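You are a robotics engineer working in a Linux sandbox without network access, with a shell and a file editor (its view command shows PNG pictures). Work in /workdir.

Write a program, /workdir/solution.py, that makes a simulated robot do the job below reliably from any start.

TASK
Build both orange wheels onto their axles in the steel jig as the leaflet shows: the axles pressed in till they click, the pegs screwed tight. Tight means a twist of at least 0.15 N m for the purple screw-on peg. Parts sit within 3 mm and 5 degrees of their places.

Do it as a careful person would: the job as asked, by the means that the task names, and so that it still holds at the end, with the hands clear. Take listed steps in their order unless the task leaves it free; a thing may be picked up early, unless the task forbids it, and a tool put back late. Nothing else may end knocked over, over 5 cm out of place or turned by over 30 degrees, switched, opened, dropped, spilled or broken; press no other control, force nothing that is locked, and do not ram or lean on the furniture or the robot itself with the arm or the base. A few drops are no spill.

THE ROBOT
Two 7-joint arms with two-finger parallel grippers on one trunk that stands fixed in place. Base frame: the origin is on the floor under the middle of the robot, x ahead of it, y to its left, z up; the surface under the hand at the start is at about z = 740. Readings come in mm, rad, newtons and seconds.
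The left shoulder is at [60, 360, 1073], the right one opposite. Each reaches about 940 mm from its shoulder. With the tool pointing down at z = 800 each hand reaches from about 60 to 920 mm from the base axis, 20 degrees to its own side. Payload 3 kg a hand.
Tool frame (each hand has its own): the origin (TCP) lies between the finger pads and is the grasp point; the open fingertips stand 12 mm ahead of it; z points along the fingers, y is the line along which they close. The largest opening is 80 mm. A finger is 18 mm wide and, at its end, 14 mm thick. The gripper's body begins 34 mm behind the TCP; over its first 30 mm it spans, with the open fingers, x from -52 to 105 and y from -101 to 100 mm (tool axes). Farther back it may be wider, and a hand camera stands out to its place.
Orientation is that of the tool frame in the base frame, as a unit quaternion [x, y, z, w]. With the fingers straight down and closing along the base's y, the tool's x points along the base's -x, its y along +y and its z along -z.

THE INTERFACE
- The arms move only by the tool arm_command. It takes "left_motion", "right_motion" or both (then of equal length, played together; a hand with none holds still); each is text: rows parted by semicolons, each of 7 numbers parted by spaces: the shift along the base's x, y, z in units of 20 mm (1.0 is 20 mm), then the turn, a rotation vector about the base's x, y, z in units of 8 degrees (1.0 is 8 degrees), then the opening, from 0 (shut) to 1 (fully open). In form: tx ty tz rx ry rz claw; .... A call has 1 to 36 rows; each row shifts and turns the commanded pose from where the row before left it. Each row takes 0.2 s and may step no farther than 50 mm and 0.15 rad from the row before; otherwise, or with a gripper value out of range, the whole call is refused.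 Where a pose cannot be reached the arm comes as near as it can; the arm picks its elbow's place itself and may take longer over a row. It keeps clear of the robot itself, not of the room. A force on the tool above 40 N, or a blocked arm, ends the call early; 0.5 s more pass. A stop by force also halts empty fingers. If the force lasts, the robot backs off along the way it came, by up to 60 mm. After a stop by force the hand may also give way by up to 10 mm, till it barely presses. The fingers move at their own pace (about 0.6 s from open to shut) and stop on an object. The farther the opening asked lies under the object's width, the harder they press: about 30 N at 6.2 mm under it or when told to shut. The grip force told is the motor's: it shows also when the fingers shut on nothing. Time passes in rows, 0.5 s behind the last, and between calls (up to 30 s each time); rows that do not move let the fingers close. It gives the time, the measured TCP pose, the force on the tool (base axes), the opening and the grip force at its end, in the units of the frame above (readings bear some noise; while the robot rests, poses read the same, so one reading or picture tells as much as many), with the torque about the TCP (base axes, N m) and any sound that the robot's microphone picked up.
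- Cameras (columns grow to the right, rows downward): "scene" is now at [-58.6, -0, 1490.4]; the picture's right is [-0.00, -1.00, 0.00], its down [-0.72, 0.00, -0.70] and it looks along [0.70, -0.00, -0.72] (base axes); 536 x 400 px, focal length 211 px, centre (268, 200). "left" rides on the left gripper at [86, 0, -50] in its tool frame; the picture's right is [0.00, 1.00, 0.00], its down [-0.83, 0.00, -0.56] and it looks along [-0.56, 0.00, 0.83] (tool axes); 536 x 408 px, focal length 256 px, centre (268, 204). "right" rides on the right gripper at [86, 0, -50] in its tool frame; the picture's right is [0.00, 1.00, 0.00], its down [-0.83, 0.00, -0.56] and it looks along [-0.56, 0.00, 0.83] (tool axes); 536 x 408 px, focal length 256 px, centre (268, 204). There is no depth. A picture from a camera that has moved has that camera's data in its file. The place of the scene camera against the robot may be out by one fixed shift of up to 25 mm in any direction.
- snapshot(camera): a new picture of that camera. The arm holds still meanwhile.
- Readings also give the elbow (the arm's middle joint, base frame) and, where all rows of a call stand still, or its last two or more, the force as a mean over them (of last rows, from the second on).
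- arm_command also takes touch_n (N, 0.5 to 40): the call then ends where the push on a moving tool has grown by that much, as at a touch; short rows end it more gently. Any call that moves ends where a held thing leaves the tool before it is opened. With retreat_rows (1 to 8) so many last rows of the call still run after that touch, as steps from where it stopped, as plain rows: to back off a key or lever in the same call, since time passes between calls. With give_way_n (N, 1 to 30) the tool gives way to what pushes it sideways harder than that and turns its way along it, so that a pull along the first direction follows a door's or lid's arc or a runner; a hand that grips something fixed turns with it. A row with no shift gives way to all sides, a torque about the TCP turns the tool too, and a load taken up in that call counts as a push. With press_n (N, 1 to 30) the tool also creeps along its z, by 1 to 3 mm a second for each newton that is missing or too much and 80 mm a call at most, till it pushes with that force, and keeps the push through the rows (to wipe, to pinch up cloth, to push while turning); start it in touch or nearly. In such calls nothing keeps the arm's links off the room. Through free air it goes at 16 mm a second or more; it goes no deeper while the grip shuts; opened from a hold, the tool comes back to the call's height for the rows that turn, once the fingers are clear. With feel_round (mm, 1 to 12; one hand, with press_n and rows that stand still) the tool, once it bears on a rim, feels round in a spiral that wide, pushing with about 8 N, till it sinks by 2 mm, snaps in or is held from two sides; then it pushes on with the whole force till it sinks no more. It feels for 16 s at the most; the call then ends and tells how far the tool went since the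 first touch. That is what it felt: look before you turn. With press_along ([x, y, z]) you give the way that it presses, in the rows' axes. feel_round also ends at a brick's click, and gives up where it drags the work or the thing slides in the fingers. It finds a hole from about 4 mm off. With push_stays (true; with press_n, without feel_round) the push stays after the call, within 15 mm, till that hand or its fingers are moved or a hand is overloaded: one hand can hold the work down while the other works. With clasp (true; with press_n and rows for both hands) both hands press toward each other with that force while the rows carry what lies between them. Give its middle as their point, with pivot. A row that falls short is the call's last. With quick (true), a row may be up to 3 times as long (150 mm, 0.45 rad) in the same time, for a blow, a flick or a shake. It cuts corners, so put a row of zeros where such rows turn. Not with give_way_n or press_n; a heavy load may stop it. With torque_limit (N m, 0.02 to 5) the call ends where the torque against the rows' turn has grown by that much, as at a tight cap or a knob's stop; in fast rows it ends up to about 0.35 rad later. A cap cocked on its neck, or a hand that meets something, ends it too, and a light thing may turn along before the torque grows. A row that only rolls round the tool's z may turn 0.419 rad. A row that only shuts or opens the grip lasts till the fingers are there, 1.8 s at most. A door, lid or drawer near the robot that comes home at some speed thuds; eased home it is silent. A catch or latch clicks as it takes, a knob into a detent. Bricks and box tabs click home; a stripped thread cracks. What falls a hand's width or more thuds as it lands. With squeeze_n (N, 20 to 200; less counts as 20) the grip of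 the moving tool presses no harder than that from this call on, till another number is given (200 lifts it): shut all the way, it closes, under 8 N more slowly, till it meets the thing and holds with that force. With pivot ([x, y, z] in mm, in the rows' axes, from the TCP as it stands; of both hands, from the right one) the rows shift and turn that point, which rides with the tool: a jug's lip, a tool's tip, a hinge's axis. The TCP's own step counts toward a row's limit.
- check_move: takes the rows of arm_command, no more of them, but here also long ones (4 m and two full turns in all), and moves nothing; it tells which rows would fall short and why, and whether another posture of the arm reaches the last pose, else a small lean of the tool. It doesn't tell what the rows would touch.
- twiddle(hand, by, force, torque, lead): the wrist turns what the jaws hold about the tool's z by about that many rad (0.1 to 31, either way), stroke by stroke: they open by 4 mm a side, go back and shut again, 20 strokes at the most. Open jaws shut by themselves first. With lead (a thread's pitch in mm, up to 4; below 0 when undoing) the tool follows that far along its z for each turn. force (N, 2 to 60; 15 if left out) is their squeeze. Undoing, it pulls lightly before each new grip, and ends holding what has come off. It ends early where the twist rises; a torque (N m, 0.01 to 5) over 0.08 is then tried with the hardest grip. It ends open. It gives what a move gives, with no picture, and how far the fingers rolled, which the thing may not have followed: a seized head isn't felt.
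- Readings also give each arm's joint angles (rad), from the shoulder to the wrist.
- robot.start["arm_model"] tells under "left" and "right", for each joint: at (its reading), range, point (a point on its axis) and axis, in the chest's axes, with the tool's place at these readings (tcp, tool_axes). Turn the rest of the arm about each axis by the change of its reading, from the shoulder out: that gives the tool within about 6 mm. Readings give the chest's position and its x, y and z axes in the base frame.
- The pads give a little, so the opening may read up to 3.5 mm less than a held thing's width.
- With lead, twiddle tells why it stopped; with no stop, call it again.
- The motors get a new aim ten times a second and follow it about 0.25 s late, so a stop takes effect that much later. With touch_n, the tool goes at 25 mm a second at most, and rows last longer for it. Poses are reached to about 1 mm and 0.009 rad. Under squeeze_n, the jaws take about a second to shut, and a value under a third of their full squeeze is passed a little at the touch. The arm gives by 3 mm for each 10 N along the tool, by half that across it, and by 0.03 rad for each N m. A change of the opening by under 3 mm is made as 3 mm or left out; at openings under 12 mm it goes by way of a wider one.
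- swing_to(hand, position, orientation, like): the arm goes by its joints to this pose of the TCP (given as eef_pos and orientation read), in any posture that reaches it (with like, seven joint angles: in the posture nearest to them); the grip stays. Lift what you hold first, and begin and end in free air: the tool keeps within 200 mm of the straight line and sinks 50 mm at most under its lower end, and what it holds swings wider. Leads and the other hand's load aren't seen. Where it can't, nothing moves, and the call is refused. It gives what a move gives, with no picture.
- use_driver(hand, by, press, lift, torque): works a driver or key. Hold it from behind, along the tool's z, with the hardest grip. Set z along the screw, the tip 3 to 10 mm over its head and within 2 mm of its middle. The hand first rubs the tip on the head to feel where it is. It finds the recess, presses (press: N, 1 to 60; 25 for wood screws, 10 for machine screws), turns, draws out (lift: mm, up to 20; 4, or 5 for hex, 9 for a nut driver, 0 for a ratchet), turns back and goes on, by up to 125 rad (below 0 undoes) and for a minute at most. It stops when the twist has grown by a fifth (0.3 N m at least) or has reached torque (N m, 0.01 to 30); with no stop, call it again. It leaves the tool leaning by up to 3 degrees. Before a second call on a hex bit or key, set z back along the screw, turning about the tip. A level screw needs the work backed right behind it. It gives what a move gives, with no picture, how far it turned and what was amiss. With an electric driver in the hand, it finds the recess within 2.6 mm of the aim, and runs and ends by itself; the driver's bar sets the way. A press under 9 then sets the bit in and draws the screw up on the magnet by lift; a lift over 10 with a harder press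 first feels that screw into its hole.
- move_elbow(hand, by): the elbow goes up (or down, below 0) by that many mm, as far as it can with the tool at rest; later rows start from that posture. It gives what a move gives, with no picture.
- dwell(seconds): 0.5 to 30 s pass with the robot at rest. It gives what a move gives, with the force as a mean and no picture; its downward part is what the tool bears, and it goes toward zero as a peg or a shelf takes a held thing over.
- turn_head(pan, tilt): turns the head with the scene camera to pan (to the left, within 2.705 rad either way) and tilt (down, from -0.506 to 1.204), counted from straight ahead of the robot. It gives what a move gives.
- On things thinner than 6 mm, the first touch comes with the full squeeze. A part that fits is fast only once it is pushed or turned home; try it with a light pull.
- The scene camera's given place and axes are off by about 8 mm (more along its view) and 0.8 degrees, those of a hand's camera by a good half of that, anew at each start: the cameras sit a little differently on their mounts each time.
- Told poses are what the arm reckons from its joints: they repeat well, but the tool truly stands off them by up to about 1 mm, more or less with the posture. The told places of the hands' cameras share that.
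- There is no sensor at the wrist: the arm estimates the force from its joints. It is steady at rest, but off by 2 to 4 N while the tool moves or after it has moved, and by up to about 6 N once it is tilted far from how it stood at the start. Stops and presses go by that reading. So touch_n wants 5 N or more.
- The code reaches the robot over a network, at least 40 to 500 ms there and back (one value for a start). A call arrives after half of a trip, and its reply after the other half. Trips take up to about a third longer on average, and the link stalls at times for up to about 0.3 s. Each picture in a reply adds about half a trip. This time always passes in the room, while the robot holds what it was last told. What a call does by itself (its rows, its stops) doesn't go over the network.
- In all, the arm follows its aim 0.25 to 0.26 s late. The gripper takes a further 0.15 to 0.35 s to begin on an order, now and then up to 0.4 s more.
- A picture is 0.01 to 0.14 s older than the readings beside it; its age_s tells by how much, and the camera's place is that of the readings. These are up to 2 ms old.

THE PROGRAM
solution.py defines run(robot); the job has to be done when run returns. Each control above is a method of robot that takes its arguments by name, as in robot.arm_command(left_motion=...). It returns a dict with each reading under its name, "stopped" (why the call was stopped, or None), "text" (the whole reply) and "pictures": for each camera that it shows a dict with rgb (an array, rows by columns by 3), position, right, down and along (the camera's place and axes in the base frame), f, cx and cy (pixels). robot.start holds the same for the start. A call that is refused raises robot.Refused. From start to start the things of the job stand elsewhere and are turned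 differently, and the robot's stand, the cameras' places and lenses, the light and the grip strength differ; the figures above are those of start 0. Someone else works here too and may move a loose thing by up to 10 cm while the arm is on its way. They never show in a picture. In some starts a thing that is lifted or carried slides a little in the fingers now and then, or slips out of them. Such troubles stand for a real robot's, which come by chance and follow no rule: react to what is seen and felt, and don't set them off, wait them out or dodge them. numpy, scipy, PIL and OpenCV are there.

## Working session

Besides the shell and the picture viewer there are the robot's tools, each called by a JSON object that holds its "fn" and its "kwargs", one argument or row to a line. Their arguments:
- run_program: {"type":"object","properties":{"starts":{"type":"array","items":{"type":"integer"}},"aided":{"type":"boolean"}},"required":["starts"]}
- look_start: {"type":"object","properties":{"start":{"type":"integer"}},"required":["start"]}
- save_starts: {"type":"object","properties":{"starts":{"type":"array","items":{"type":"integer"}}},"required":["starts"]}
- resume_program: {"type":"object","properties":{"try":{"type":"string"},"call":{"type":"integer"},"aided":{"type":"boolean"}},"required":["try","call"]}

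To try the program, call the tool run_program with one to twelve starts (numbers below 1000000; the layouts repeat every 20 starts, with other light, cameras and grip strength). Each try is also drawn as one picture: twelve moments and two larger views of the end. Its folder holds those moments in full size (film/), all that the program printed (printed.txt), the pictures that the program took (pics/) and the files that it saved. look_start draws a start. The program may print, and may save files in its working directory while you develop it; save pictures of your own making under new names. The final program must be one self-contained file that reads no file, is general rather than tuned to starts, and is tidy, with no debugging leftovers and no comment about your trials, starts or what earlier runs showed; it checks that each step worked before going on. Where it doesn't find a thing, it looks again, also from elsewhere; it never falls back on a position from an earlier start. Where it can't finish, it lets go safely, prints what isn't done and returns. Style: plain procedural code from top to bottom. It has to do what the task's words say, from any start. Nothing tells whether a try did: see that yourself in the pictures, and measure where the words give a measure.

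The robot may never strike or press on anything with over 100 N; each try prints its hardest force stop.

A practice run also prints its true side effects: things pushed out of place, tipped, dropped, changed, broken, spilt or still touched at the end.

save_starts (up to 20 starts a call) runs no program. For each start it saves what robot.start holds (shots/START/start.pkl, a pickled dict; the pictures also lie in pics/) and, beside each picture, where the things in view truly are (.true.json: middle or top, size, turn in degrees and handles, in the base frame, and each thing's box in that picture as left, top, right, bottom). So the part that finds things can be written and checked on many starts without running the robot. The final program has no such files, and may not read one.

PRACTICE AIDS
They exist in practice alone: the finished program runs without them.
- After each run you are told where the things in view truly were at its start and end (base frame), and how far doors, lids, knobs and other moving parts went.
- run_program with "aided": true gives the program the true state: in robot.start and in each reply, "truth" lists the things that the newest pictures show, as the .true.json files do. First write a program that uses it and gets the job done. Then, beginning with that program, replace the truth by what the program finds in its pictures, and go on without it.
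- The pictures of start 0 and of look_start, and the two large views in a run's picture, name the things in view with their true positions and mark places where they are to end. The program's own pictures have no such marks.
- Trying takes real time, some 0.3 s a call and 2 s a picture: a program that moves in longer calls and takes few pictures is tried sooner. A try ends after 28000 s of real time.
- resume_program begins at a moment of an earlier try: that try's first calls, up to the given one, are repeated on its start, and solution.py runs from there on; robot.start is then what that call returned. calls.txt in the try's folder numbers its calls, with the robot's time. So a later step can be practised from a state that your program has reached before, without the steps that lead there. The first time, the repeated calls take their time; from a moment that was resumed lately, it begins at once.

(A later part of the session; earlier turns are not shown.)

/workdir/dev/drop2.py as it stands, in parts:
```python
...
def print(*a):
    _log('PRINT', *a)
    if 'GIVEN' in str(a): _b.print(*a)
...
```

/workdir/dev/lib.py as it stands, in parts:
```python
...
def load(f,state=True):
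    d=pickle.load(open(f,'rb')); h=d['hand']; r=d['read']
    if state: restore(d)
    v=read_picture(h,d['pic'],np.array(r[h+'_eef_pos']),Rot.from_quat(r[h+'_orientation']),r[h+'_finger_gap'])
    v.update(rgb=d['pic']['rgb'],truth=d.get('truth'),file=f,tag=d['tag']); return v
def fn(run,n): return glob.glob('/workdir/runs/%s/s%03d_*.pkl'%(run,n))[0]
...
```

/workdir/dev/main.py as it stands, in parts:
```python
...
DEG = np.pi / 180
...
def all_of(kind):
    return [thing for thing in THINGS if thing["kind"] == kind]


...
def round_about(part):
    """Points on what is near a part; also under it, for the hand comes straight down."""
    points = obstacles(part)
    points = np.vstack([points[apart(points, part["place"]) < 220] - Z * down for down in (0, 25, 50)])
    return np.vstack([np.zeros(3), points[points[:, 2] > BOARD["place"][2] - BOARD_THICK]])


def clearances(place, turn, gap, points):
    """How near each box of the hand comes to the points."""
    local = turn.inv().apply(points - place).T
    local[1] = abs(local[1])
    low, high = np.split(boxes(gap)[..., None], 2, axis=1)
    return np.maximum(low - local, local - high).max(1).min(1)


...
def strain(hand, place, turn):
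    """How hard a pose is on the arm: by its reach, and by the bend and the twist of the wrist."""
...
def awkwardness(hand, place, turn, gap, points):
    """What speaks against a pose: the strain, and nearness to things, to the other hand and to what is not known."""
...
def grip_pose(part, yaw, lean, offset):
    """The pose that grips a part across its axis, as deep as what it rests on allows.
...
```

{"fn": "run_program", "kwargs": {
  "starts": [180,182,183,185,187,189,190,191],
  "aided": true
}}

```text
start 180: the program ran to its end; ended at 654 s after 331 calls; force stops 1, the hardest at 40 N; side effects: none; picture: runs/025_start180/film.png
truly, at the start (base frame, mm): short gold spacer middle [596.0, 231.0, 764.0], turned -90.0 degrees; blue wheel bearing middle [521.0, 231.0, 763.0], turned -90.0 degrees; short gold spacer middle [596.0, -159.0, 764.0], turned -90.0 degrees; blue wheel bearing middle [521.0, 301.0, 763.0], turned -90.0 degrees; silver core tube middle [521.0, 371.0, 765.0], turned -90.0 degrees; orange scooter wheel middle [696.0, 316.0, 774.0], turned -90.0 degrees; long red spacer middle [596.0, 301.0, 767.0], turned -90.0 degrees; blue wheel bearing middle [521.0, -159.0, 763.0], turned -90.0 degrees; long red spacer middle [596.0, -229.0, 767.0], turned -90.0 degrees; blue wheel bearing middle [521.0, -229.0, 763.0], turned -90.0 degrees; silver core tube middle [521.0, -299.0, 765.0], turned -90.0 degrees; orange scooter wheel middle [696.0, -244.0, 774.0], turned -90.0 degrees; silver short axle middle [701.0, -124.0, 782.0], turned -90.0 degrees; purple screw-on peg middle [683.0, 411.0, 775.0], turned 31.0 degrees; black long axle middle [701.0, 196.0, 788.0], turned -90.0 degrees; purple screw-on peg middle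 [579.0, -314.0, 775.0], turned 171.0 degrees
truly, at the end (base frame, mm): blue wheel bearing middle [566.0, 106.0, 812.0], turned 166.0 degrees; orange scooter wheel middle [566.0, 106.0, 804.0], turned -89.0 degrees; long red spacer middle [596.0, 301.0, 767.0], turned -90.0 degrees; blue wheel bearing middle [521.0, -159.0, 763.0], turned -90.0 degrees; long red spacer middle [596.0, -229.0, 767.0], turned -90.0 degrees; blue wheel bearing middle [521.0, -229.0, 763.0], turned -90.0 degrees; silver core tube middle [521.0, -299.0, 765.0], turned -90.0 degrees; orange scooter wheel middle [696.0, -244.0, 774.0], turned -90.0 degrees; purple screw-on peg middle [566.0, 106.0, 855.0], turned 16.0 degrees; black long axle middle [374.0, 306.0, 745.0], turned -7.0 degrees; purple screw-on peg middle [579.0, -314.0, 775.0], turned 171.0 degrees; teal t-shirt middle [726.0, -488.0, 775.0], its own corners (two of the hem, then the upper outer ends) [[731.0, -407.0, 742.0], [749.0, -483.0, 741.0], [628.0, -504.0, 741.0], [799.0, -427.0, 743.0]], the middle of its top edge [674.0, -580.0, 742.0], 17% lying open; steel wheel jig middle [566.0, 36.0, 767.0], turned -90.0 degrees; wheel board middle [616.0, 36.0, 754.0], turned -90.0 degrees
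GIVEN UP the black axle does not get onto the black axle

start 182: the program ran to its end; ended at 706 s after 357 calls; force stops 0; side effects: none; picture: runs/025_start182/film.png
truly, at the start (base frame, mm): short gold spacer middle [646.0, 231.0, 764.0], turned -90.0 degrees; blue wheel bearing middle [571.0, 231.0, 763.0], turned -90.0 degrees; short gold spacer middle [646.0, -159.0, 764.0], turned -90.0 degrees; blue wheel bearing middle [571.0, 301.0, 763.0], turned -90.0 degrees; silver core tube middle [571.0, 371.0, 765.0], turned -90.0 degrees; orange scooter wheel middle [746.0, 316.0, 774.0], turned -90.0 degrees; long red spacer middle [646.0, 301.0, 767.0], turned -90.0 degrees; blue wheel bearing middle [571.0, -159.0, 763.0], turned -90.0 degrees; long red spacer middle [646.0, -229.0, 767.0], turned -90.0 degrees; blue wheel bearing middle [571.0, -229.0, 763.0], turned -90.0 degrees; silver core tube middle [571.0, -299.0, 765.0], turned -90.0 degrees; orange scooter wheel middle [746.0, -244.0, 774.0], turned -90.0 degrees; silver short axle middle [751.0, -124.0, 782.0], turned -90.0 degrees; purple screw-on peg middle [525.0, 340.0, 775.0], turned -80.0 degrees; black long axle middle [751.0, 196.0, 788.0], turned -90.0 degrees; purple screw-on peg middle [646.0, -299.0, 775.0], turned -90.0 degrees
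truly, at the end (base frame, mm): short gold spacer middle [646.0, -159.0, 764.0], turned -90.0 degrees; silver core tube middle [616.0, 107.0, 804.0], turned -90.0 degrees; orange scooter wheel middle [617.0, 106.0, 804.0], turned -90.0 degrees; long red spacer middle [616.0, -33.0, 829.0], turned -91.0 degrees; blue wheel bearing middle [616.0, -33.0, 818.0], turned -92.0 degrees; orange scooter wheel middle [616.0, -33.0, 810.0], turned -91.0 degrees; silver short axle middle [616.0, 106.0, 805.0], turned -90.0 degrees; purple screw-on peg middle [525.0, 340.0, 775.0], turned -80.0 degrees; purple screw-on peg middle [616.0, -34.0, 867.0], turned -87.0 degrees; teal t-shirt middle [776.0, -488.0, 775.0], its own corners (two of the hem, then the upper outer ends) [[781.0, -407.0, 742.0], [799.0, -483.0, 741.0], [678.0, -504.0, 741.0], [849.0, -427.0, 743.0]], the middle of its top edge [724.0, -580.0, 742.0], 17% lying open; steel wheel jig middle [616.0, 36.0, 767.0], turned -90.0 degrees; wheel board middle [666.0, 36.0, 754.0], turned -90.0 degrees
GIVEN UP the bearing is not to be seen

start 183: the program ran to its end; ended at 851 s after 399 calls; force stops 0; side effects: none; picture: runs/025_start183/film.png
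truly, at the start (base frame, mm): short gold spacer middle [646.0, 231.0, 764.0], turned -90.0 degrees; blue wheel bearing middle [571.0, 231.0, 763.0], turned -90.0 degrees; short gold spacer middle [646.0, -159.0, 764.0], turned -90.0 degrees; blue wheel bearing middle [571.0, 301.0, 763.0], turned -90.0 degrees; silver core tube middle [571.0, 371.0, 765.0], turned -90.0 degrees; orange scooter wheel middle [746.0, 316.0, 774.0], turned -90.0 degrees; long red spacer middle [646.0, 301.0, 767.0], turned -90.0 degrees; blue wheel bearing middle [571.0, -159.0, 763.0], turned -90.0 degrees; long red spacer middle [646.0, -229.0, 767.0], turned -90.0 degrees; blue wheel bearing middle [571.0, -229.0, 763.0], turned -90.0 degrees; silver core tube middle [571.0, -299.0, 765.0], turned -90.0 degrees; orange scooter wheel middle [746.0, -244.0, 774.0], turned -90.0 degrees; silver short axle middle [751.0, -124.0, 782.0], turned -90.0 degrees; purple screw-on peg middle [707.0, 135.0, 775.0], turned 33.0 degrees; black long axle middle [751.0, 196.0, 788.0], turned -90.0 degrees; purple screw-on peg middle [646.0, -299.0, 775.0], turned -90.0 degrees
truly, at the end (base frame, mm): blue wheel bearing middle [616.0, 105.0, 812.0], turned -121.0 degrees; short gold spacer middle [616.0, 105.0, 820.0], turned 31.0 degrees; orange scooter wheel middle [616.0, 105.0, 804.0], turned -90.0 degrees; orange scooter wheel middle [615.0, -35.0, 810.0], turned -88.0 degrees; silver short axle middle [616.0, 105.0, 805.0], turned -90.0 degrees; purple screw-on peg middle [707.0, 135.0, 775.0], turned 33.0 degrees; black long axle middle [615.0, -35.0, 811.0], turned -90.0 degrees; purple screw-on peg middle [646.0, -299.0, 775.0], turned -90.0 degrees; teal t-shirt middle [776.0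, -488.0, 775.0], its own corners (two of the hem, then the upper outer ends) [[781.0, -407.0, 742.0], [799.0, -483.0, 741.0], [678.0, -504.0, 741.0], [849.0, -427.0, 743.0]], the middle of its top edge [724.0, -580.0, 742.0], 17% lying open; steel wheel jig middle [615.0, 35.0, 767.0], turned -90.0 degrees; wheel board middle [666.0, 36.0, 754.0], turned -90.0 degrees

start 185: the program ran to its end; ended at 1084 s after 517 calls; force stops 0; side effects: none; picture: runs/025_start185/film.png
truly, at the start (base frame, mm): short gold spacer middle [746.0, 281.0, 764.0], turned -90.0 degrees; blue wheel bearing middle [671.0, 281.0, 763.0], turned -90.0 degrees; short gold spacer middle [746.0, -109.0, 764.0], turned -90.0 degrees; blue wheel bearing middle [671.0, 351.0, 763.0], turned -90.0 degrees; silver core tube middle [671.0, 421.0, 765.0], turned -90.0 degrees; orange scooter wheel middle [846.0, 366.0, 774.0], turned -90.0 degrees; long red spacer middle [746.0, 351.0, 767.0], turned -90.0 degrees; blue wheel bearing middle [671.0, -109.0, 763.0], turned -90.0 degrees; long red spacer middle [746.0, -179.0, 767.0], turned -90.0 degrees; blue wheel bearing middle [671.0, -179.0, 763.0], turned -90.0 degrees; silver core tube middle [671.0, -249.0, 765.0], turned -90.0 degrees; orange scooter wheel middle [846.0, -194.0, 774.0], turned -90.0 degrees; silver short axle middle [851.0, -74.0, 782.0], turned -90.0 degrees; purple screw-on peg middle [842.0, 505.0, 757.0], turned 176.0 degrees; black long axle middle [851.0, 246.0, 788.0], turned -90.0 degrees; purple screw-on peg middle [746.0, -249.0, 775.0], turned -90.0 degrees
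truly, at the end (base frame, mm): blue wheel bearing middle [717.0, 156.0, 812.0], turned -88.0 degrees; orange scooter wheel middle [717.0, 156.0, 804.0], turned -87.0 degrees; long red spacer middle [741.0, 170.0, 771.0], turned 180.0 degrees; blue wheel bearing middle [716.0, 16.0, 818.0], turned -89.0 degrees; orange scooter wheel middle [716.0, 16.0, 810.0], turned -90.0 degrees; purple screw-on peg middle [716.0, 156.0, 855.0], turned 149.0 degrees; black long axle middle [716.0, 16.0, 811.0], turned -83.0 degrees; purple screw-on peg middle [746.0, -249.0, 775.0], turned -90.0 degrees; teal t-shirt middle [876.0, -437.0, 775.0], its own corners (two of the hem, then the upper outer ends) [[881.0, -357.0, 742.0], [899.0, -433.0, 741.0], [778.0, -454.0, 741.0], [949.0, -377.0, 743.0]], the middle of its top edge [824.0, -530.0, 742.0], 17% lying open; steel wheel jig middle [716.0, 86.0, 767.0], turned -90.0 degrees; wheel board middle [766.0, 86.0, 754.0], turned -90.0 degrees
GIVEN UP the red spacer is not to be seen

start 187: the program ran to its end; ended at 567 s after 312 calls; force stops 0; side effects: none; picture: runs/025_start187/film.png
truly, at the start (base frame, mm): short gold spacer middle [696.0, 231.0, 764.0], turned -90.0 degrees; blue wheel bearing middle [621.0, 231.0, 763.0], turned -90.0 degrees; short gold spacer middle [696.0, -159.0, 764.0], turned -90.0 degrees; blue wheel bearing middle [621.0, 301.0, 763.0], turned -90.0 degrees; silver core tube middle [621.0, 371.0, 765.0], turned -90.0 degrees; orange scooter wheel middle [796.0, 316.0, 774.0], turned -90.0 degrees; long red spacer middle [696.0, 301.0, 767.0], turned -90.0 degrees; blue wheel bearing middle [621.0, -159.0, 763.0], turned -90.0 degrees; long red spacer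 middle [696.0, -229.0, 767.0], turned -90.0 degrees; blue wheel bearing middle [621.0, -229.0, 763.0], turned -90.0 degrees; silver core tube middle [621.0, -299.0, 765.0], turned -90.0 degrees; orange scooter wheel middle [796.0, -244.0, 774.0], turned -90.0 degrees; silver short axle middle [801.0, -124.0, 782.0], turned -90.0 degrees; purple screw-on peg middle [665.0, 395.0, 775.0], turned 16.0 degrees; black long axle middle [801.0, 196.0, 788.0], turned -90.0 degrees; purple screw-on peg middle [671.0, -299.0, 775.0], turned -56.0 degrees
truly, at the end (base frame, mm): orange scooter wheel middle [666.0, 107.0, 804.0], turned -90.0 degrees; long red spacer middle [696.0, 301.0, 767.0], turned -90.0 degrees; orange scooter wheel middle [658.0, -9.0, 805.0], turned -92.0 degrees; purple screw-on peg middle [665.0, 395.0, 775.0], turned 16.0 degrees; purple screw-on peg middle [671.0, -299.0, 775.0], turned -56.0 degrees; teal t-shirt middle [826.0, -488.0, 775.0], its own corners (two of the hem, then the upper outer ends) [[831.0, -407.0, 742.0], [849.0, -483.0, 741.0], [728.0, -504.0, 741.0], [899.0, -427.0, 743.0]], the middle of its top edge [774.0, -580.0, 742.0], 17% lying open; steel wheel jig middle [666.0, 37.0, 767.0], turned -90.0 degrees; wheel board middle [716.0, 36.0, 754.0], turned -90.0 degrees
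GIVEN UP the gold spacer is not to be seen

start 189: the program ran to its end; ended at 656 s after 370 calls; force stops 0; side effects: rear bearing on the floor; picture: runs/025_start189/film.png
truly, at the start (base frame, mm): short gold spacer middle [746.0, 181.0, 764.0], turned -90.0 degrees; blue wheel bearing middle [671.0, 181.0, 763.0], turned -90.0 degrees; short gold spacer middle [746.0, -209.0, 764.0], turned -90.0 degrees; blue wheel bearing middle [671.0, 251.0, 763.0], turned -90.0 degrees; silver core tube middle [671.0, 321.0, 765.0], turned -90.0 degrees; orange scooter wheel middle [846.0, 266.0, 774.0], turned -90.0 degrees; long red spacer middle [746.0, 251.0, 767.0], turned -90.0 degrees; blue wheel bearing middle [671.0, -209.0, 763.0], turned -90.0 degrees; long red spacer middle [746.0, -279.0, 767.0], turned -90.0 degrees; blue wheel bearing middle [671.0, -279.0, 763.0], turned -90.0 degrees; silver core tube middle [671.0, -349.0, 765.0], turned -90.0 degrees; orange scooter wheel middle [846.0, -294.0, 774.0], turned -90.0 degrees; silver short axle middle [851.0, -174.0, 782.0], turned -90.0 degrees; purple screw-on peg middle [746.0, 321.0, 775.0], turned -90.0 degrees; black long axle middle [851.0, 146.0, 788.0], turned -90.0 degrees; purple screw-on peg middle [746.0, -338.0, 775.0], turned 69.0 degrees
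truly, at the end (base frame, mm): orange scooter wheel middle [715.0, 57.0, 804.0], turned -90.0 degrees; long red spacer middle [746.0, 251.0, 767.0], turned -90.0 degrees; orange scooter wheel middle [710.0, -58.0, 804.0], turned -94.0 degrees; purple screw-on peg middle [746.0, 321.0, 775.0], turned -90.0 degrees; purple screw-on peg middle [746.0, -338.0, 775.0], turned 69.0 degrees; teal t-shirt middle [876.0, -537.0, 775.0], its own corners (two of the hem, then the upper outer ends) [[881.0, -457.0, 742.0], [899.0, -533.0, 741.0], [778.0, -554.0, 741.0], [949.0, -477.0, 743.0]], the middle of its top edge [824.0, -630.0, 742.0], 17% lying open; steel wheel jig middle [715.0, -13.0, 767.0], turned -90.0 degrees; wheel board middle [766.0, -14.0, 754.0], turned -90.0 degrees
GIVEN UP the bearing is not to be seen
GIVEN UP the gold spacer is not to be seen

start 190: the program ran to its end; ended at 788 s after 402 calls; force stops 0; side effects: none; picture: runs/025_start190/film.png
truly, at the start (base frame, mm): short gold spacer middle [596.0, 131.0, 764.0], turned -90.0 degrees; short gold spacer middle [596.0, -259.0, 764.0], turned -90.0 degrees; orange scooter wheel middle [696.0, 216.0, 774.0], turned -90.0 degrees; long red spacer middle [596.0, 201.0, 767.0], turned -90.0 degrees; blue wheel bearing middle [521.0, -259.0, 763.0], turned -90.0 degrees; long red spacer middle [596.0, -329.0, 767.0], turned -90.0 degrees; blue wheel bearing middle [521.0, -329.0, 763.0], turned -90.0 degrees; silver core tube middle [521.0, -399.0, 765.0], turned -90.0 degrees; orange scooter wheel middle [696.0, -344.0, 774.0], turned -90.0 degrees; silver short axle middle [701.0, -224.0, 782.0], turned -90.0 degrees; purple screw-on peg middle [576.0,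 266.0, 775.0], turned 142.0 degrees; black long axle middle [701.0, 96.0, 788.0], turned -90.0 degrees; purple screw-on peg middle [571.0, -420.0, 775.0], turned 124.0 degrees; steel wheel jig middle [566.0, -64.0, 767.0], turned -90.0 degrees; wheel board middle [616.0, -64.0, 754.0], turned -90.0 degrees; wheel leaflet middle [878.0, -64.0, 873.0], turned -90.0 degrees
truly, at the end (base frame, mm): orange scooter wheel middle [566.0, 6.0, 804.0], turned -90.0 degrees; long red spacer middle [566.0, -134.0, 829.0], turned -150.0 degrees; blue wheel bearing middle [566.0, -134.0, 818.0], turned -90.0 degrees; orange scooter wheel middle [566.0, -134.0, 810.0], turned -90.0 degrees; purple screw-on peg middle [566.0, 6.0, 855.0], turned -30.0 degrees; purple screw-on peg middle [566.0, -134.0, 867.0], turned -168.0 degrees; teal t-shirt middle [726.0, -588.0, 775.0], its own corners (two of the hem, then the upper outer ends) [[731.0, -507.0, 742.0], [749.0, -583.0, 741.0], [628.0, -604.0, 741.0], [799.0, -527.0, 743.0]], the middle of its top edge [674.0, -680.0, 742.0], 17% lying open; steel wheel jig middle [566.0, -64.0, 767.0], turned -90.0 degrees; wheel board middle [616.0, -64.0, 754.0], turned -90.0 degrees

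start 191: the program ran to its end; ended at 636 s after 360 calls; force stops 0; side effects: none; picture: runs/025_start191/film.png
truly, at the start (base frame, mm): short gold spacer middle [596.0, 131.0, 764.0], turned -90.0 degrees; short gold spacer middle [596.0, -259.0, 764.0], turned -90.0 degrees; orange scooter wheel middle [696.0, 216.0, 774.0], turned -90.0 degrees; long red spacer middle [596.0, 201.0, 767.0], turned -90.0 degrees; blue wheel bearing middle [521.0, -259.0, 763.0], turned -90.0 degrees; long red spacer middle [596.0, -329.0, 767.0], turned -90.0 degrees; blue wheel bearing middle [521.0, -329.0, 763.0], turned -90.0 degrees; silver core tube middle [521.0, -399.0, 765.0], turned -90.0 degrees; orange scooter wheel middle [696.0, -344.0, 774.0], turned -90.0 degrees; silver short axle middle [701.0, -224.0, 782.0], turned -90.0 degrees; purple screw-on peg middle [514.0, 310.0, 775.0], turned -162.0 degrees; black long axle middle [701.0, 96.0, 788.0], turned -90.0 degrees; purple screw-on peg middle [674.0, -442.0, 775.0], turned 123.0 degrees; wheel leaflet middle [878.0, -64.0, 873.0], turned -90.0 degrees; wheel board middle [616.0, -64.0, 754.0], turned -90.0 degrees; steel wheel jig middle [566.0, -64.0, 767.0], turned -90.0 degrees
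truly, at the end (base frame, mm): short gold spacer middle [566.0, 6.0, 787.0], turned -91.0 degrees; short gold spacer middle [566.0, 6.0, 820.0], turned -90.0 degrees; orange scooter wheel middle [567.0, 6.0, 804.0], turned -88.0 degrees; long red spacer middle [566.0, -134.0, 829.0], turned -90.0 degrees; orange scooter wheel middle [566.0, -134.0, 810.0], turned -89.0 degrees; silver short axle middle [566.0, 6.0, 805.0], turned -91.0 degrees; purple screw-on peg middle [566.0, 6.0, 855.0], turned -165.0 degrees; black long axle middle [566.0, -134.0, 811.0], turned -93.0 degrees; purple screw-on peg middle [566.0, -134.0, 867.0], turned 124.0 degrees; teal t-shirt middle [726.0, -588.0, 775.0], its own corners (two of the hem, then the upper outer ends) [[731.0, -507.0, 742.0], [749.0, -583.0, 741.0], [628.0, -604.0, 741.0], [799.0, -527.0, 743.0]], the middle of its top edge [674.0, -680.0, 742.0], 17% lying open; steel wheel jig middle [566.0, -64.0, 767.0], turned -90.0 degrees; wheel board middle [616.0, -64.0, 754.0], turned -90.0 degrees
```

```bash
cd /workdir/dev; python ev.py 025; cat seg.sh; grep -nE "^== |PRINT|pick_up|locate|limit" ../runs/025_start180/log.txt | cut -c1-250 | sed -n 1,75p
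```

```text
80 2 black axle v15-51 SLIP inwayx2 DRAG GIVENUP | at ['618 108 765.5/79'] setdown 8
80 11 bearing v64-73 0.45/-15 | at ['505 166 755.5/0'] setdown 1
82 9 wheel v35-41 0.64/0 | at ['664 177 773./12'] setdown 0
82 10 wheel v43-48 0.54/0 | at ['675 -123 774.5/14'] setdown 0
82 11 bearing v50-74 0.59/15 GIVENUP | at [] setdown 0
82 16 peg v82-100 notthere 0.75/15 | at ['679 -212 775./0'] setdown 1
83 10 wheel v38-43 0.1/0 | at ['730 -219 771.5/10'] setdown 0
83 11 bearing v45-53 0.52/30 | at ['612 191 755.5/0'] setdown 1
83 12 bearing v55-89 0.46/0 inwayx2 DRAG inwayx2 DRAG inwayx2 DRAGx2 | at ['592 -109 760./151'] setdown 1
83 13 gold spacer v92-100 0.11/30 | at ['634 -151 756.5/180'] setdown 1
85 9 wheel v37-48 0.74/0 SLIP | at ['757 209 774.5/14'] setdown 0
85 11 bearing v53-68 0.34/0 inwayx2 DRAGx2 | at ['690 232 759.5/26'] setdown 0
85 14 red spacer v77-135 0.48/0 noreachx9 GIVENUP | at ['742 170 771.5/0'] setdown 0
87 11 bearing v41-46 0.22/15 | at ['631 201 755.5/0'] setdown 0
87 12 bearing v48-56 0.27/-15 | at ['638 -118 755.5/0'] setdown 1
87 13 gold spacer v59-83 0.86/-15 GIVENUP an axle has come out of its socket. | at [] setdown 0
89 9 wheel v36-41 0.51/0 | at ['779 152 772./10'] setdown 0
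89 10 wheel v43-48 SLIP | at ['847 -293 774./0'] setdown 0
89 12 bearing v53-77 0.5/30 GIVENUP | at [] setdown 0
89 13 gold spacer v78-109 0.89/0 nottherex2 GIVENUP an axle has come out of its socket. | at ['714 31 768.5/0'] setdown 0
90 10 wheel v38-44 0.6/0 | at ['618 -212 775./15'] setdown 0
90 11 bearing v46-64 0.35/15 inwayx2 DRAGx2 | at ['539 85 759./23'] setdown 1
90 15 peg v75-89 0.17/30 | at ['545 178 769./90'] setdown 1
90 16 peg v91-102 0.39/30 | at ['535 -305 774.5/73'] setdown 1
91 9 wheel v35-45 0.71/0 SLIP | at ['605 63 774.5/13'] setdown 0
91 12 bearing v54-63 0.39/-15 | at ['495 -212 755.5/0'] setdown 1
91 15 peg v71-81 0.63/-15 | at ['562 158 768.5/90'] setdown 1
91 16 peg v83-92 0.32/0 | at ['638 -336 775./0'] setdown 0
#!/bin/bash
# seg.sh run k [k2] : the k-th build_in section(s) of a log
awk -v a=$2 -v b=${3:-$2} '/^== build_in/{n++} n>=a&&n<=b' /workdir/runs/$1/log.txt | sed "s/  */ /g; s/\[ /[/g; s/-> None//; s/ [0-9.]*s$//; s/ el [-0-9]* / /; s/ t [0-9.]* [0-9]* / /; s/ \[0 0 100\]//g; s/the force on the tool changed.*; the c/TOUCH/; s/'//g" | grep -v "# build_in" | cut -c1-${W:-190}
26:== build_in (<silver [565.7 106.3]> silver axle 773.96)
29:  # locate ((v13) <silver axle [ 701.  -123.4  781.5] [  0   0 100]>) -> True <silver axle [ 701.3 -123.6  781.5] [  0   0 100]> 0.61 TRUE [ 701.  -124.   782.5] tilt 0 0.0s
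33:  # pick_up (right <silver axle [ 701.  -123.4  781.5] [  0   0 100]> <silver [565.7 106.3]>) -> True [ 0.5 -0.  11.1] -0.1 deg 0.7s
42:== build_in (<black  [566.2 -33.5]> black axle 773.96)
46:  # locate ((v15) <black axle [701.  196.5 787.5] [  0   0 100]>) -> True <black axle [701.3 196.5 787.5] [  0   0 100]> 0.77 TRUE [701.  196.  788.5] tilt 0 0.0s
50:  # pick_up (left <black axle [701.  196.5 787.5] [  0   0 100]> <black  [566.2 -33.5]>) -> True [-0.7  0.  11.4] -0.1 deg 0.5s
52:PRINT The black axle for the black axle: it slipped out of the fingers.
53:== seek (<black axle [627.6  71.8 898. ] [  0   0 100]>)
68:  # locate ((v19 v20) <black axle [618.4 108.5 764.9] [-92 -32  20]>) -> True <black axle [618.1 107.9 764.8] [-93 -32  19]> 1.12 TRUE [618.  108.  765.5] tilt 79 0.1s
72:PRINT The black axle for the black axle: something is in the way of the fingers.
80:  # locate ((v22 v23) <black axle [618.1 107.9 764.8] [-93 -32  19]>) -> True <black axle [618.4 108.  765.3] [-93 -33  19]> 1.13 TRUE [618.  108.  765.5] tilt 79 0.1s
84:PRINT The black axle for the black axle: something is in the way of the fingers.
88:== draw_aside (left <black axle [618.4 108.  765.3] [-93 -33  19]>)
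95:PRINT The black axle for the black axle: it lay where the fingers had no room.
96:== seek (<black axle [618.4 108.  765.3] [-93 -33  19]>)
111:  # locate ((v28 v29) <black axle [639.4 108.6 756.7] [-83 -55  -3]>) -> True <black axle [639.2 108.4 757. ] [-83 -55  -6]> 1.21 TRUE [639. 108. 757.] tilt 93 0.2s
116:  # pick_up (left <black axle [639.4 108.6 756.7] [-83 -55  -3]> <black  [566.2 -33.5]>) -> False [-1.5  0.  11.6] 125.2 deg 0.5s
117:== set_down (left)
128:  # locate ((v31 v32) <black axle [338.  234.8 745.4] [41 91  0]>) -> True <black axle [337.9 234.8 745.1] [40 91 -2]> 1.27 TRUE [338. 234. 745.] tilt 93 0.2s
134:  # pick_up (left <black axle [338.  234.8 745.4] [41 91  0]> <black  [566.2 -33.5]>) -> False [ 6.   0.  16.7] -59.0 deg 0.5s
135:== set_down (left)
146:  # locate ((v34 v35) <black axle [372.7 304.  745.4] [-17 -99   0]>) -> True <black axle [372.5 304.  745.3] [-17 -98  -1]> 0.96 TRUE [373. 304. 745.] tilt 93 0.1s
151:  # pick_up (left <black axle [372.7 304.  745.4] [-17 -99   0]> <black  [566.2 -33.5]>) -> False [ 6.2 -0.  15.6] -58.5 deg 0.3s
152:== set_down (left)
163:  # locate ((v37 v38) <black axle [374.1 305.7 745.4] [-17 -99   0]>) -> True <black axle [374.1 306.  745.3] [-17 -98  -1]> 0.94 TRUE [374. 306. 745.] tilt 93 0.1s
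168:  # pick_up (left <black axle [374.1 305.7 745.4] [-17 -99   0]> <black  [566.2 -33.5]>) -> False [ 5.8 -0.  15.6] -58.8 deg 0.4s
169:== set_down (left)
180:  # locate ((v40 v41) <black axle [374.2 305.3 745.4] [-17 -99   0]>) -> True <black axle [374.  305.  745.1] [-18 -98  -1]> 0.96 TRUE [374. 305. 745.] tilt 93 0.1s
185:  # pick_up (left <black axle [374.2 305.3 745.4] [-17 -99   0]> <black  [566.2 -33.5]>) -> False [ 5.7  0.  16.1] -58.6 deg 0.4s
186:== set_down (left)
197:  # locate ((v43 v44) <black axle [373.6 305.1 745.4] [-17 -98   0]>) -> True <black axle [373.5 305.1 744.8] [-18 -98  -2]> 0.96 TRUE [373. 305. 745.] tilt 93 0.1s
202:  # pick_up (left <black axle [373.6 305.1 745.4] [-17 -98   0]> <black  [566.2 -33.5]>) -> False [ 6.5 -0.  16.3] -59.2 deg 0.4s
203:== set_down (left)
214:  # locate ((v46 v47) <black axle [373.9 305.  745.4] [-17 -99   0]>) -> True <black axle [374. 305. 745.] [-17 -98  -2]> 0.97 TRUE [374. 305. 745.] tilt 93 0.1s
217:178 l {'touch_n': 6} [372.8 290.7 755.2] e [ 1.2 -1.  -0.2] F [0.1, 1.4, 1.7] g 19.5  el 279 t 385.1 922 the force on the tool passed its limit at 40 N (the readings
220:  # pick_up (left <black axle [373.9 305.  745.4] [-17 -99   0]> <black  [566.2 -33.5]>) -> False [ 6.  -0.  17.6] -59.0 deg 0.3s
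221:== set_down (left)
232:  # locate ((v49 v50) <black axle [373.  306.4 745.4] [-17 -99   0]>) -> True <black axle [373.2 305.8 744.6] [-16 -99  -2]> 0.98 TRUE [373. 306. 745.] tilt 93 0.1s
238:  # pick_up (left <black axle [373.  306.4 745.4] [-17 -99   0]> <black  [566.2 -33.5]>) -> False [ 5.3  0.  17.6] -59.4 deg 0.4s
239:== set_down (left)
245:PRINT GIVEN UP the black axle does not get onto the black axle
247:== build_in (<silver [566.2 106.3]> gold spacer 781.96)
250:  # locate ((v52) <gold spacer [596.2 231.4 763.5] [  0   0 100]>) -> True <gold spacer [596.5 231.2 763.5] [  0   0 100]> 1.33 TRUE [596.  231.  764.5] tilt 0 0.0s
254:  # pick_up (left <gold spacer [596.2 231.4 763.5] [  0   0 100]> <silver [566.2 106.3]>) -> True [ 0.6 -0.   3.3] 0.0 deg 0.2s
264:== build_in (<dead [0 0]> red spacer 0.0)
265:== build_in (<silver [566.2 106.3]> bearing 790.96)
268:  # locate ((v55) <bearing [521.  301.5 762.5] [  0   0 100]>) -> True <bearing [521.3 301.2 762.5] [  0   0 100]> 1.25 TRUE [521.  301.  763.5] tilt 0 0.0s
272:  # pick_up (left <bearing [521.  301.5 762.5] [  0   0 100]> <silver [566.2 106.3]>) -> True [0.4 0.  4.3] -0.0 deg 0.2s
284:== build_in (<dead [0 0]> bearing 0.0)
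285:== build_in (<silver [566.6 106.4]> core tube 797.96)
288:  # locate ((v58) <core tube [520.8 371.9 764. ] [  0   0 100]>) -> True <core tube [521.5 371.5 764. ] [  0   0 100]> 1.26 TRUE [521. 371. 765.] tilt 0 0.0s
292:  # pick_up (left <core tube [520.8 371.9 764. ] [  0   0 100]> <silver [566.6 106.4]>) -> True [0.4 0.  2.7] 0.1 deg 0.2s
302:== build_in (<dead [0 0]> core tube 0.0)
303:== build_in (<silver [566.8 106. ]> wheel 790.96)
306:  # locate ((v61) <wheel [696.1 316.6 773. ] [  0   0 100]>) -> True <wheel [696.1 316.5 773. ] [  0   0 100]> 1.35 TRUE [696. 316. 774.] tilt 0 0.0s
311:  # pick_up (left <wheel [696.1 316.6 773. ] [  0   0 100]> <silver [566.8 106. ]>) -> True [-0.2  0.  21.9] -0.0 deg 0.2s
320:== build_in (<dead [0 0]> wheel 0.0)
321:== build_in (<silver [566.8 106. ]> bearing 807.96)
324:  # locate ((v64) <bearing [520.9 231.2 762.5] [  0   0 100]>) -> True <bearing [521.2 231.1 762.5] [  0   0 100]> 1.25 TRUE [521.  231.  763.5] tilt 0 0.0s
328:  # pick_up (left <bearing [520.9 231.2 762.5] [  0   0 100]> <silver [566.8 106. ]>) -> True [0.2 0.  4.5] -0.3 deg 0.2s
329:PRINT FORCED bearing 0.45/-15
332:PRINT The bearing for the silver axle: dropped.
333:== seek (<bearing [541.8 174.8 855. ] [  0   0 100]>)
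346:  # locate ((v67 v68) <bearing [505.  164.9 754.3] [  0   0 100]>) -> True <bearing [505.1 165.6 755.2] [  0   0 100]> 1.33 TRUE [505.  166.  755.5] tilt 0 0.1s
351:  # pick_up (left <bearing [505.  164.9 754.3] [  0   0 100]> <silver [566.8 106. ]>) -> False [ 1.8  0.  13.8] -24.0 deg 0.9s
352:== set_down (left)
370:  # locate ((v70 v71) <bearing [374.4  94.7 742.3] [  0   0 100]>) -> True <bearing [374.5  95.2 742.6] [  0   0 100]> 1.31 TRUE [375.   95.  743.5] tilt 0 0.1s
375:  # pick_up (right <bearing [374.4  94.7 742.3] [  0   0 100]> <silver [566.8 106. ]>) -> True [-0.4  0.  11.1] -0.1 deg 0.9s
385:== build_in (<dead [0 0]> bearing 0.0)
386:== build_in (<silver [566.5 106. ]> gold spacer 814.96)
389:  # locate ((v75) <gold spacer [ 595.9 -158.5  763.5] [  0   0 100]>) -> True <gold spacer [ 596.5 -158.7  763.5] [  0   0 100]> 1.31 TRUE [ 596.  -159.   764.5] tilt 0 0.0s
393:  # pick_up (right <gold spacer [ 595.9 -158.5  763.5] [  0   0 100]> <silver [566.5 106. ]>) -> True [-0.3  0.   3.7] -0.2 deg 0.2s
405:== build_in (<dead [0 0]> red spacer 0.0)
406:== build_in (<silver [566.4 106.1]> peg 823.96)
413:  # locate ((v78 v79) <peg [683.7 411.8 774.4] [  0   0 100]>) -> True <peg [683.3 411.7 774.9] [  0   0 100]> 1.13 TRUE [683. 411. 775.] tilt 0 0.1s
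```

```bash
cd /workdir/dev && cat lib.py; sed -n 1,40p t36.py; W=220 ./seg.sh 025_start180 2 | sed -n 76,112p
```

```text
import sys,os; sys.path.insert(0,'/workdir/dev')
import main,pickle,glob,time,copy
from main import *
cv2.setNumThreads(1)
np.set_printoptions(precision=1,suppress=True,linewidth=220)
def restore(d):
    st=copy.deepcopy(d['state'])
    for k in('ARMS','MOUNT','BOARD'):
        getattr(main,k).clear(); getattr(main,k).update(st[k])
    THINGS[:]=[t for t in st['THINGS'] if t['kind'] not in ('plate','pin','wide pin')]
    for t in THINGS[:]:
        for k in ('unseen','missed','hindered'): t.setdefault(k,[])
        t.setdefault('home',t['place'])
    if all_of('silver socket') and all_of('black axle'):
        if hasattr(main,'add_fixtures'): main.add_fixtures()
        else:
            for t in THINGS[:]:
                if t['kind'] in WAITING and 'grip' in KINDS[t['kind']]: add_thing('pin',at_height(t['home'],BOARD['place'][2]+7))
            between=(all_of("silver socket")[0]["place"]+all_of("black socket")[0]["place"])/2
            BOARD['jig']=at_height(between,BOARD["place"][2])+[(x,y,top) for w,l,top in JIG for x in np.linspace(-w,w,w//5) for y in np.linspace(-l,l,l//5)]@BOARD['axes']
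def load(f,state=True):
    d=pickle.load(open(f,'rb')); h=d['hand']; r=d['read']
    if state: restore(d)
    v=read_picture(h,d['pic'],np.array(r[h+'_eef_pos']),Rot.from_quat(r[h+'_orientation']),r[h+'_finger_gap'])
    v.update(rgb=d['pic']['rgb'],truth=d.get('truth'),file=f,tag=d['tag']); return v
def fn(run,n): return glob.glob('/workdir/runs/%s/s%03d_*.pkl'%(run,n))[0]
def true(v,kind,p=None):
    c=[t for t in (v['truth'] or []) if all(w in t['name'] for w in kind.split()) and (kind!='wheel' or 'scooter' in t['name'])]
    c=[(np.r_[t['centre'][:2],np.mean(t['foot_top_z'])],t['tilt']) for t in c]
    return c if p is None else min(c,key=lambda t:np.linalg.norm(t[0]-p),default=None)
def tile(v,at,items=(),half=50,scale=4,text=''):
    c=np.round(project(v,np.array(at,float))).astype(int); img=np.pad(v['rgb'],((600,600),(600,600),(0,0)))
    c=np.clip(c,-400,900); x0,y0=c-half
    im=cv2.resize(img[y0+600:y0+600+2*half,x0+600:x0+600+2*half],None,fx=scale,fy=scale,interpolation=cv2.INTER_CUBIC)
    for (kind,p,a),col in zip(items,[(0,255,0),(255,0,255),(0,255,255),(255,255,0)]):
        P,M,N,S,C=outline(v,kind,np.array(p,float)[None],np.array(a,float)[None])
        for q in P[0][S[0]>0]: cv2.circle(im,tuple(np.round((q-[x0,y0]+.5)*scale).astype(int).tolist()),1,col,-1)
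    cv2.putText(im,text,(3,13),0,.42,(255,255,255),1); return im
def sheet(name,tiles,cols):
    tiles=list(tiles)+[0*tiles[0]]*(-len(tiles)%cols)
    cv2.imwrite('/workdir/pics/%s.png'%name,np.vstack([np.hstack(tiles[k:k+cols]) for k in range(0,len(tiles),cols)])[...,::-1])
def first_views(run):
    BOARD['views']=[load(fn(run,n),False) for n in range(1,17) if 'lookfrom' in fn(run,n)][:10]
from lib import *
for run,n,kind,p,a in (('022_start183',22,'black axle',None,None),('022_start184',58,'red spacer',[550,-113,771.5],[-.6,-.8,0]),('022_start187',46,'gold spacer',[650,119,768.5],Z),
   ('022_start181',29,'bearing',[605,148,767.5],Z),('022_start181',47,'bearing',[608,-75,767.5],Z),('022_start191',53,'bearing',[545,-168,767.5],Z),('022_start181',72,'core tube',[614,187,757.],Z),
   ('022_start186',60,'core tube',[538,280,758.],[.3,.95,0]),('021_start125',30,'bearing',[691.9,236.9,762.4],-Y),('022_start188',57,'core tube',[617,367,758.],[-.8,-.6,0]),('022_start184',58,'red spacer',[566,-105,771.5],Z),('022_start184',58,'red spacer',[566,-63,771.5],Z),('022_start184',58,'red spacer',[545,-84,771.5],Z),('022_start184',58,'red spacer',[587,-84,771.5],Z)):
    load(fn(run,n)); part=[t for t in all_of(kind) if (t['lost'] or t['loose']) and not t['stack']][-1]
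    if p is not None: part.update(place=np.array(p,float),axis=unit(np.array(a,float)))
    part.update(loose=True,lost=False,hindered=[])
    stack=min((t['stack'] for t in THINGS if 'socket' in t['kind']),key=lambda s:apart(s['place'],part['place']))
    t=time.time(); h=choose_hand(part,stack); g,c=plan_grip(h,part,stack)
    print(run[-3:],kind,part['place'],h,np.round([g[0]/DEG,g[1]/DEG,g[2]]),'%.0f'%c,has_room(part,g),clearances(*grip_pose(part,*g),opening(kind),round_about(part)),'%.0f'%strain(h,*grip_pose(part,*g)),'%.1fs'%(time.time()-t))
    if not has_room(part,g):
        main.hover=lambda h,part,p,turn,gap: print('    drag',p-15*Z-part['place'],turn.apply(Z)*10,clearances(p-15*Z,turn,0,round_about(part)),'%.0f'%strain(h,p,turn),end=' ')
        main.move=lambda *a,**k: None
        main.shift=lambda h,by,**k: 'press_n' in k and print(by)
        draw_aside(h,part)
== set_down (left)
95 l [334.7 229.5 781.4] e [-1.8 -0.8 -0.6] F [-1.0, 2.4, 0.2] g 6.5 foot [322.2 201.2 770.8] 
96 l {touch_n: 5} [335.7 229.8 756.1] e [-0.6 -0.3 0.2] F [1.0, 2.7, 2.7] g 6.5 foot [323. 201.5 745.6] 
97 l [335.6 229.8 756.2] e [-0.7 -0.3 0.3] F [1.1, 1.3, -1.0] g 31.7 
98 l [324.1 205.7 792.3] e [-1.6 -0.8 -0.4] F [0.3, 2.0, -0.6] g 31.7 
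 # set_down (left) 
 # plan_grip (left <black axle [338. 234.8 745.4] [41 91 0]> <black [566.2 -33.5]>) -> ((1.15 -0.56 0) 53.02)
99 l [344.2 247.1 884.6] e [0.7 -0.1 -0.7] F [-3.1, 1.8, -0.7] g 69.7 
100 l {touch_n: 10} [344.5 246.8 844.6] e [1. -0.4 -0.7] F [-1.7, 0.8, 0.0] g 69.7 
102 l [343.8 246.8 849.7] e [0.3 -0.4 -0.6] F [-0.6, 0.4, -0.7] g 46.5 
103 l {touch_n: 10} [344.3 246.8 809.8] e [0.8 -0.4 -0.5] F [-0.8, 1.6, -1.1] g 46.5 
 # locate ((v31 v32) <black axle [338. 234.8 745.4] [41 91 0]>) -> True <black axle [337.9 234.8 745.1] [40 91 -2]> 1.27 TRUE [338. 234. 745.] tilt 93
105 l {touch_n: 10} [344.1 246.5 771.1] e [0.7 -0.6 -1. ] F [-2.5, -2.1, -0.7] g 19.5 
 # is_still_there (v33 <black axle [337.9 234.8 745.1] [40 91 -2]>) -> True
107 l {touch_n: 6} [344. 247.4 755.2] e [0.6 0.3 -0.3] F [-2.1, 2.1, -1.1] g 19.5 TOUCH
108 l [344.1 247.3 756.3] e [0.1 -0.1 -0.4] F [-2.8, 2.1, -1.2] g 19.5 
109 l [344.1 247.3 756.1] e [0.1 -0.1 -0.6] F [-2.8, 2.2, -1.1] g 6.5 
 # pick_up (left <black axle [338. 234.8 745.4] [41 91 0]> <black [566.2 -33.5]>) -> False [6. 0. 16.7] -59.0 deg
== set_down (left)
110 l [369.8 290.3 782.3] e [-1.3 -1.6 0.4] F [0.5, 2.1, -0.5] g 6.5 foot [378.3 339.9 771.3] 
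111 l {touch_n: 5} [370.4 290.3 756. ] e [0.6 0. -0.3] F [0.2, 1.5, 1.1] g 6.5 foot [378.9 339.9 745.2] 
112 l [370.2 290.2 755.4] e [0.4 -0.1 -0.9] F [-0.7, 1.1, 2.1] g 32.2 
113 l [366. 267.2 794.7] e [0.2 -0.3 -0.2] F [-0.7, 2.0, -0.7] g 32.5 
 # set_down (left) 
 # plan_grip (left <black axle [372.7 304. 745.4] [-17 -99 0]> <black [566.2 -33.5]>) -> ((-1.74 -0.56 0) 52.31)
114 l [370.5 290.9 884.8] e [0. 0.2 -0.5] F [-0.8, 1.1, -1.5] g 70.5 
115 l {touch_n: 10} [370.8 291.1 845.1] e [0.3 0.4 -0.2] F [0.3, 1.9, -0.1] g 70.5 
117 l [370.8 291.1 849.3] e [0.3 0.4 -1. ] F [-0.8, 0.1, 0.0] g 47.3 
118 l {touch_n: 10} [370.9 290.6 809.9] e [0.4 -0.1 -0.4] F [0.5, 2.1, 0.1] g 47.3 
 # locate ((v34 v35) <black axle [372.7 304. 745.4] [-17 -99 0]>) -> True <black axle [372.5 304. 745.3] [-17 -98 -1]> 0.96 TRUE [373. 304. 745.] tilt 93
120 l {touch_n: 10} [370.9 290.9 771.6] e [0.7 0.2 -0.4] F [-1.9, 1.2, -0.3] g 20.3 
 # is_still_there (v36 <black axle [372.5 304. 745.3] [-17 -98 -1]>) -> True
122 l {touch_n: 6} [370.9 290.4 755.3] e [0.7 -0.3 -0.2] F [1.2, 0.6, 2.4] g 20.3 
123 l [370.8 290.5 755.3] e [0.6 -0.2 -0.2] F [0.6, 0.9, 1.1] g 6.5 
 # pick_up (left <black axle [372.7 304. 745.4] [-17 -99 0]> <black [566.2 -33.5]>) -> False [6.2 -0. 15.6] -58.5 deg
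== set_down (left)
124 l [371.3 292.5 782. ] e [0.1 0.3 0.1] F [0.1, 0.3, 0.6] g 6.5 foot [379.9 341.7 772. ] 
```

```bash
cd /workdir/dev && export OMP_NUM_THREADS=1 OPENBLAS_NUM_THREADS=1; cat > t40.py <<'E'
from lib import *
for n in (32,35):
    load(fn('025_start180',n)); part=all_of('black axle')[0]; stack=all_of('black socket')[0]['stack']; h='left'
    pts=round_about(part)
    for yaw in np.arctan2(part["axis"][1], part["axis"][0]) + np.array([0, np.pi]):
        for lean in (0,8,12,16,20,24,-32,-39,-45):
            p,t=grip_pose(part,yaw,lean*DEG,0); held=t.inv().apply(part['axis'])
            print(n,round(yaw/DEG),lean,'slant %.0f'%(np.arctan2(held[0],-held[2])/DEG),'strain %.0f awk %.0f'%(strain(h,p,t),awkwardness(h,p,t,20,pts)),clearances(p,t,20,pts).min().round())
E
python t40.py | awk '$5<100 && $5>-100'; sed -n 215,220p ../runs/025_start180/log.txt | cut -c1-250; grep -n "^178" ../runs/025_start180/calls.txt | cut -c1-600
```

```text
32 66 0 slant -90 strain 77 awk 157 57.0
32 66 8 slant -98 strain 75 awk 151 57.0
32 66 -32 slant -58 strain 7 awk 7 54.0
32 66 -39 slant -51 strain 6 awk 65 45.0
32 66 -45 slant -45 strain 6 awk 131 36.0
32 246 0 slant 90 strain 77 awk 158 57.0
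32 246 8 slant 82 strain 69 awk 125 57.0
32 246 12 slant 78 strain 61 awk 92 57.0
32 246 16 slant 74 strain 50 awk 50 57.0
32 246 20 slant 70 strain 37 awk 79 57.0
32 246 24 slant 66 strain 21 awk 138 57.0
35 -100 0 slant -90 strain 49 awk 49 35.0
35 -100 8 slant -98 strain 48 awk 48 35.0
35 -100 -32 slant -58 strain 6 awk 6 40.0
35 -100 -39 slant -51 strain 6 awk 65 43.0
35 -100 -45 slant -45 strain 6 awk 131 45.0
35 80 0 slant 90 strain 49 awk 49 35.0
35 80 8 slant 82 strain 40 awk 40 35.0
35 80 12 slant 78 strain 34 awk 34 35.0
35 80 16 slant 74 strain 29 awk 29 35.0
35 80 20 slant 70 strain 23 awk 66 36.0
35 80 24 slant 66 strain 17 awk 134 37.0
176 l {'touch_n': 10} [372.6 291.  771. ] e [ 1.  -0.7 -1. ] F [-0.2, 2.3, -0.4] g 19.5  el 288 t 383.1 918 
  # is_still_there (v48 <black axle [374. 305. 745.] [-17 -98  -2]>) -> True  0.0s
178 l {'touch_n': 6} [372.8 290.7 755.2] e [ 1.2 -1.  -0.2] F [0.1, 1.4, 1.7] g 19.5  el 279 t 385.1 922 the force on the tool passed its limit at 40 N (the readings
179 l  [373.  290.6 756.8] e [ 0.2 -0.1  0.1] F [-0.9, 2.1, 0.8] g 19.5  el 280 t 386.0 924 
180 l  [372.9 290.6 756.8] e [ 0.1 -0.1  0.1] F [-1.0, 2.0, 1.0] g 6.5  el 280 t 387.2 926 
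  # pick_up (left <black axle [373.9 305.  745.4] [-17 -99   0]> <black  [566.2 -33.5]>) -> False [ 6.  -0.  17.6] -59.0 deg 0.3s
178:178 385.1 s arm_command
```

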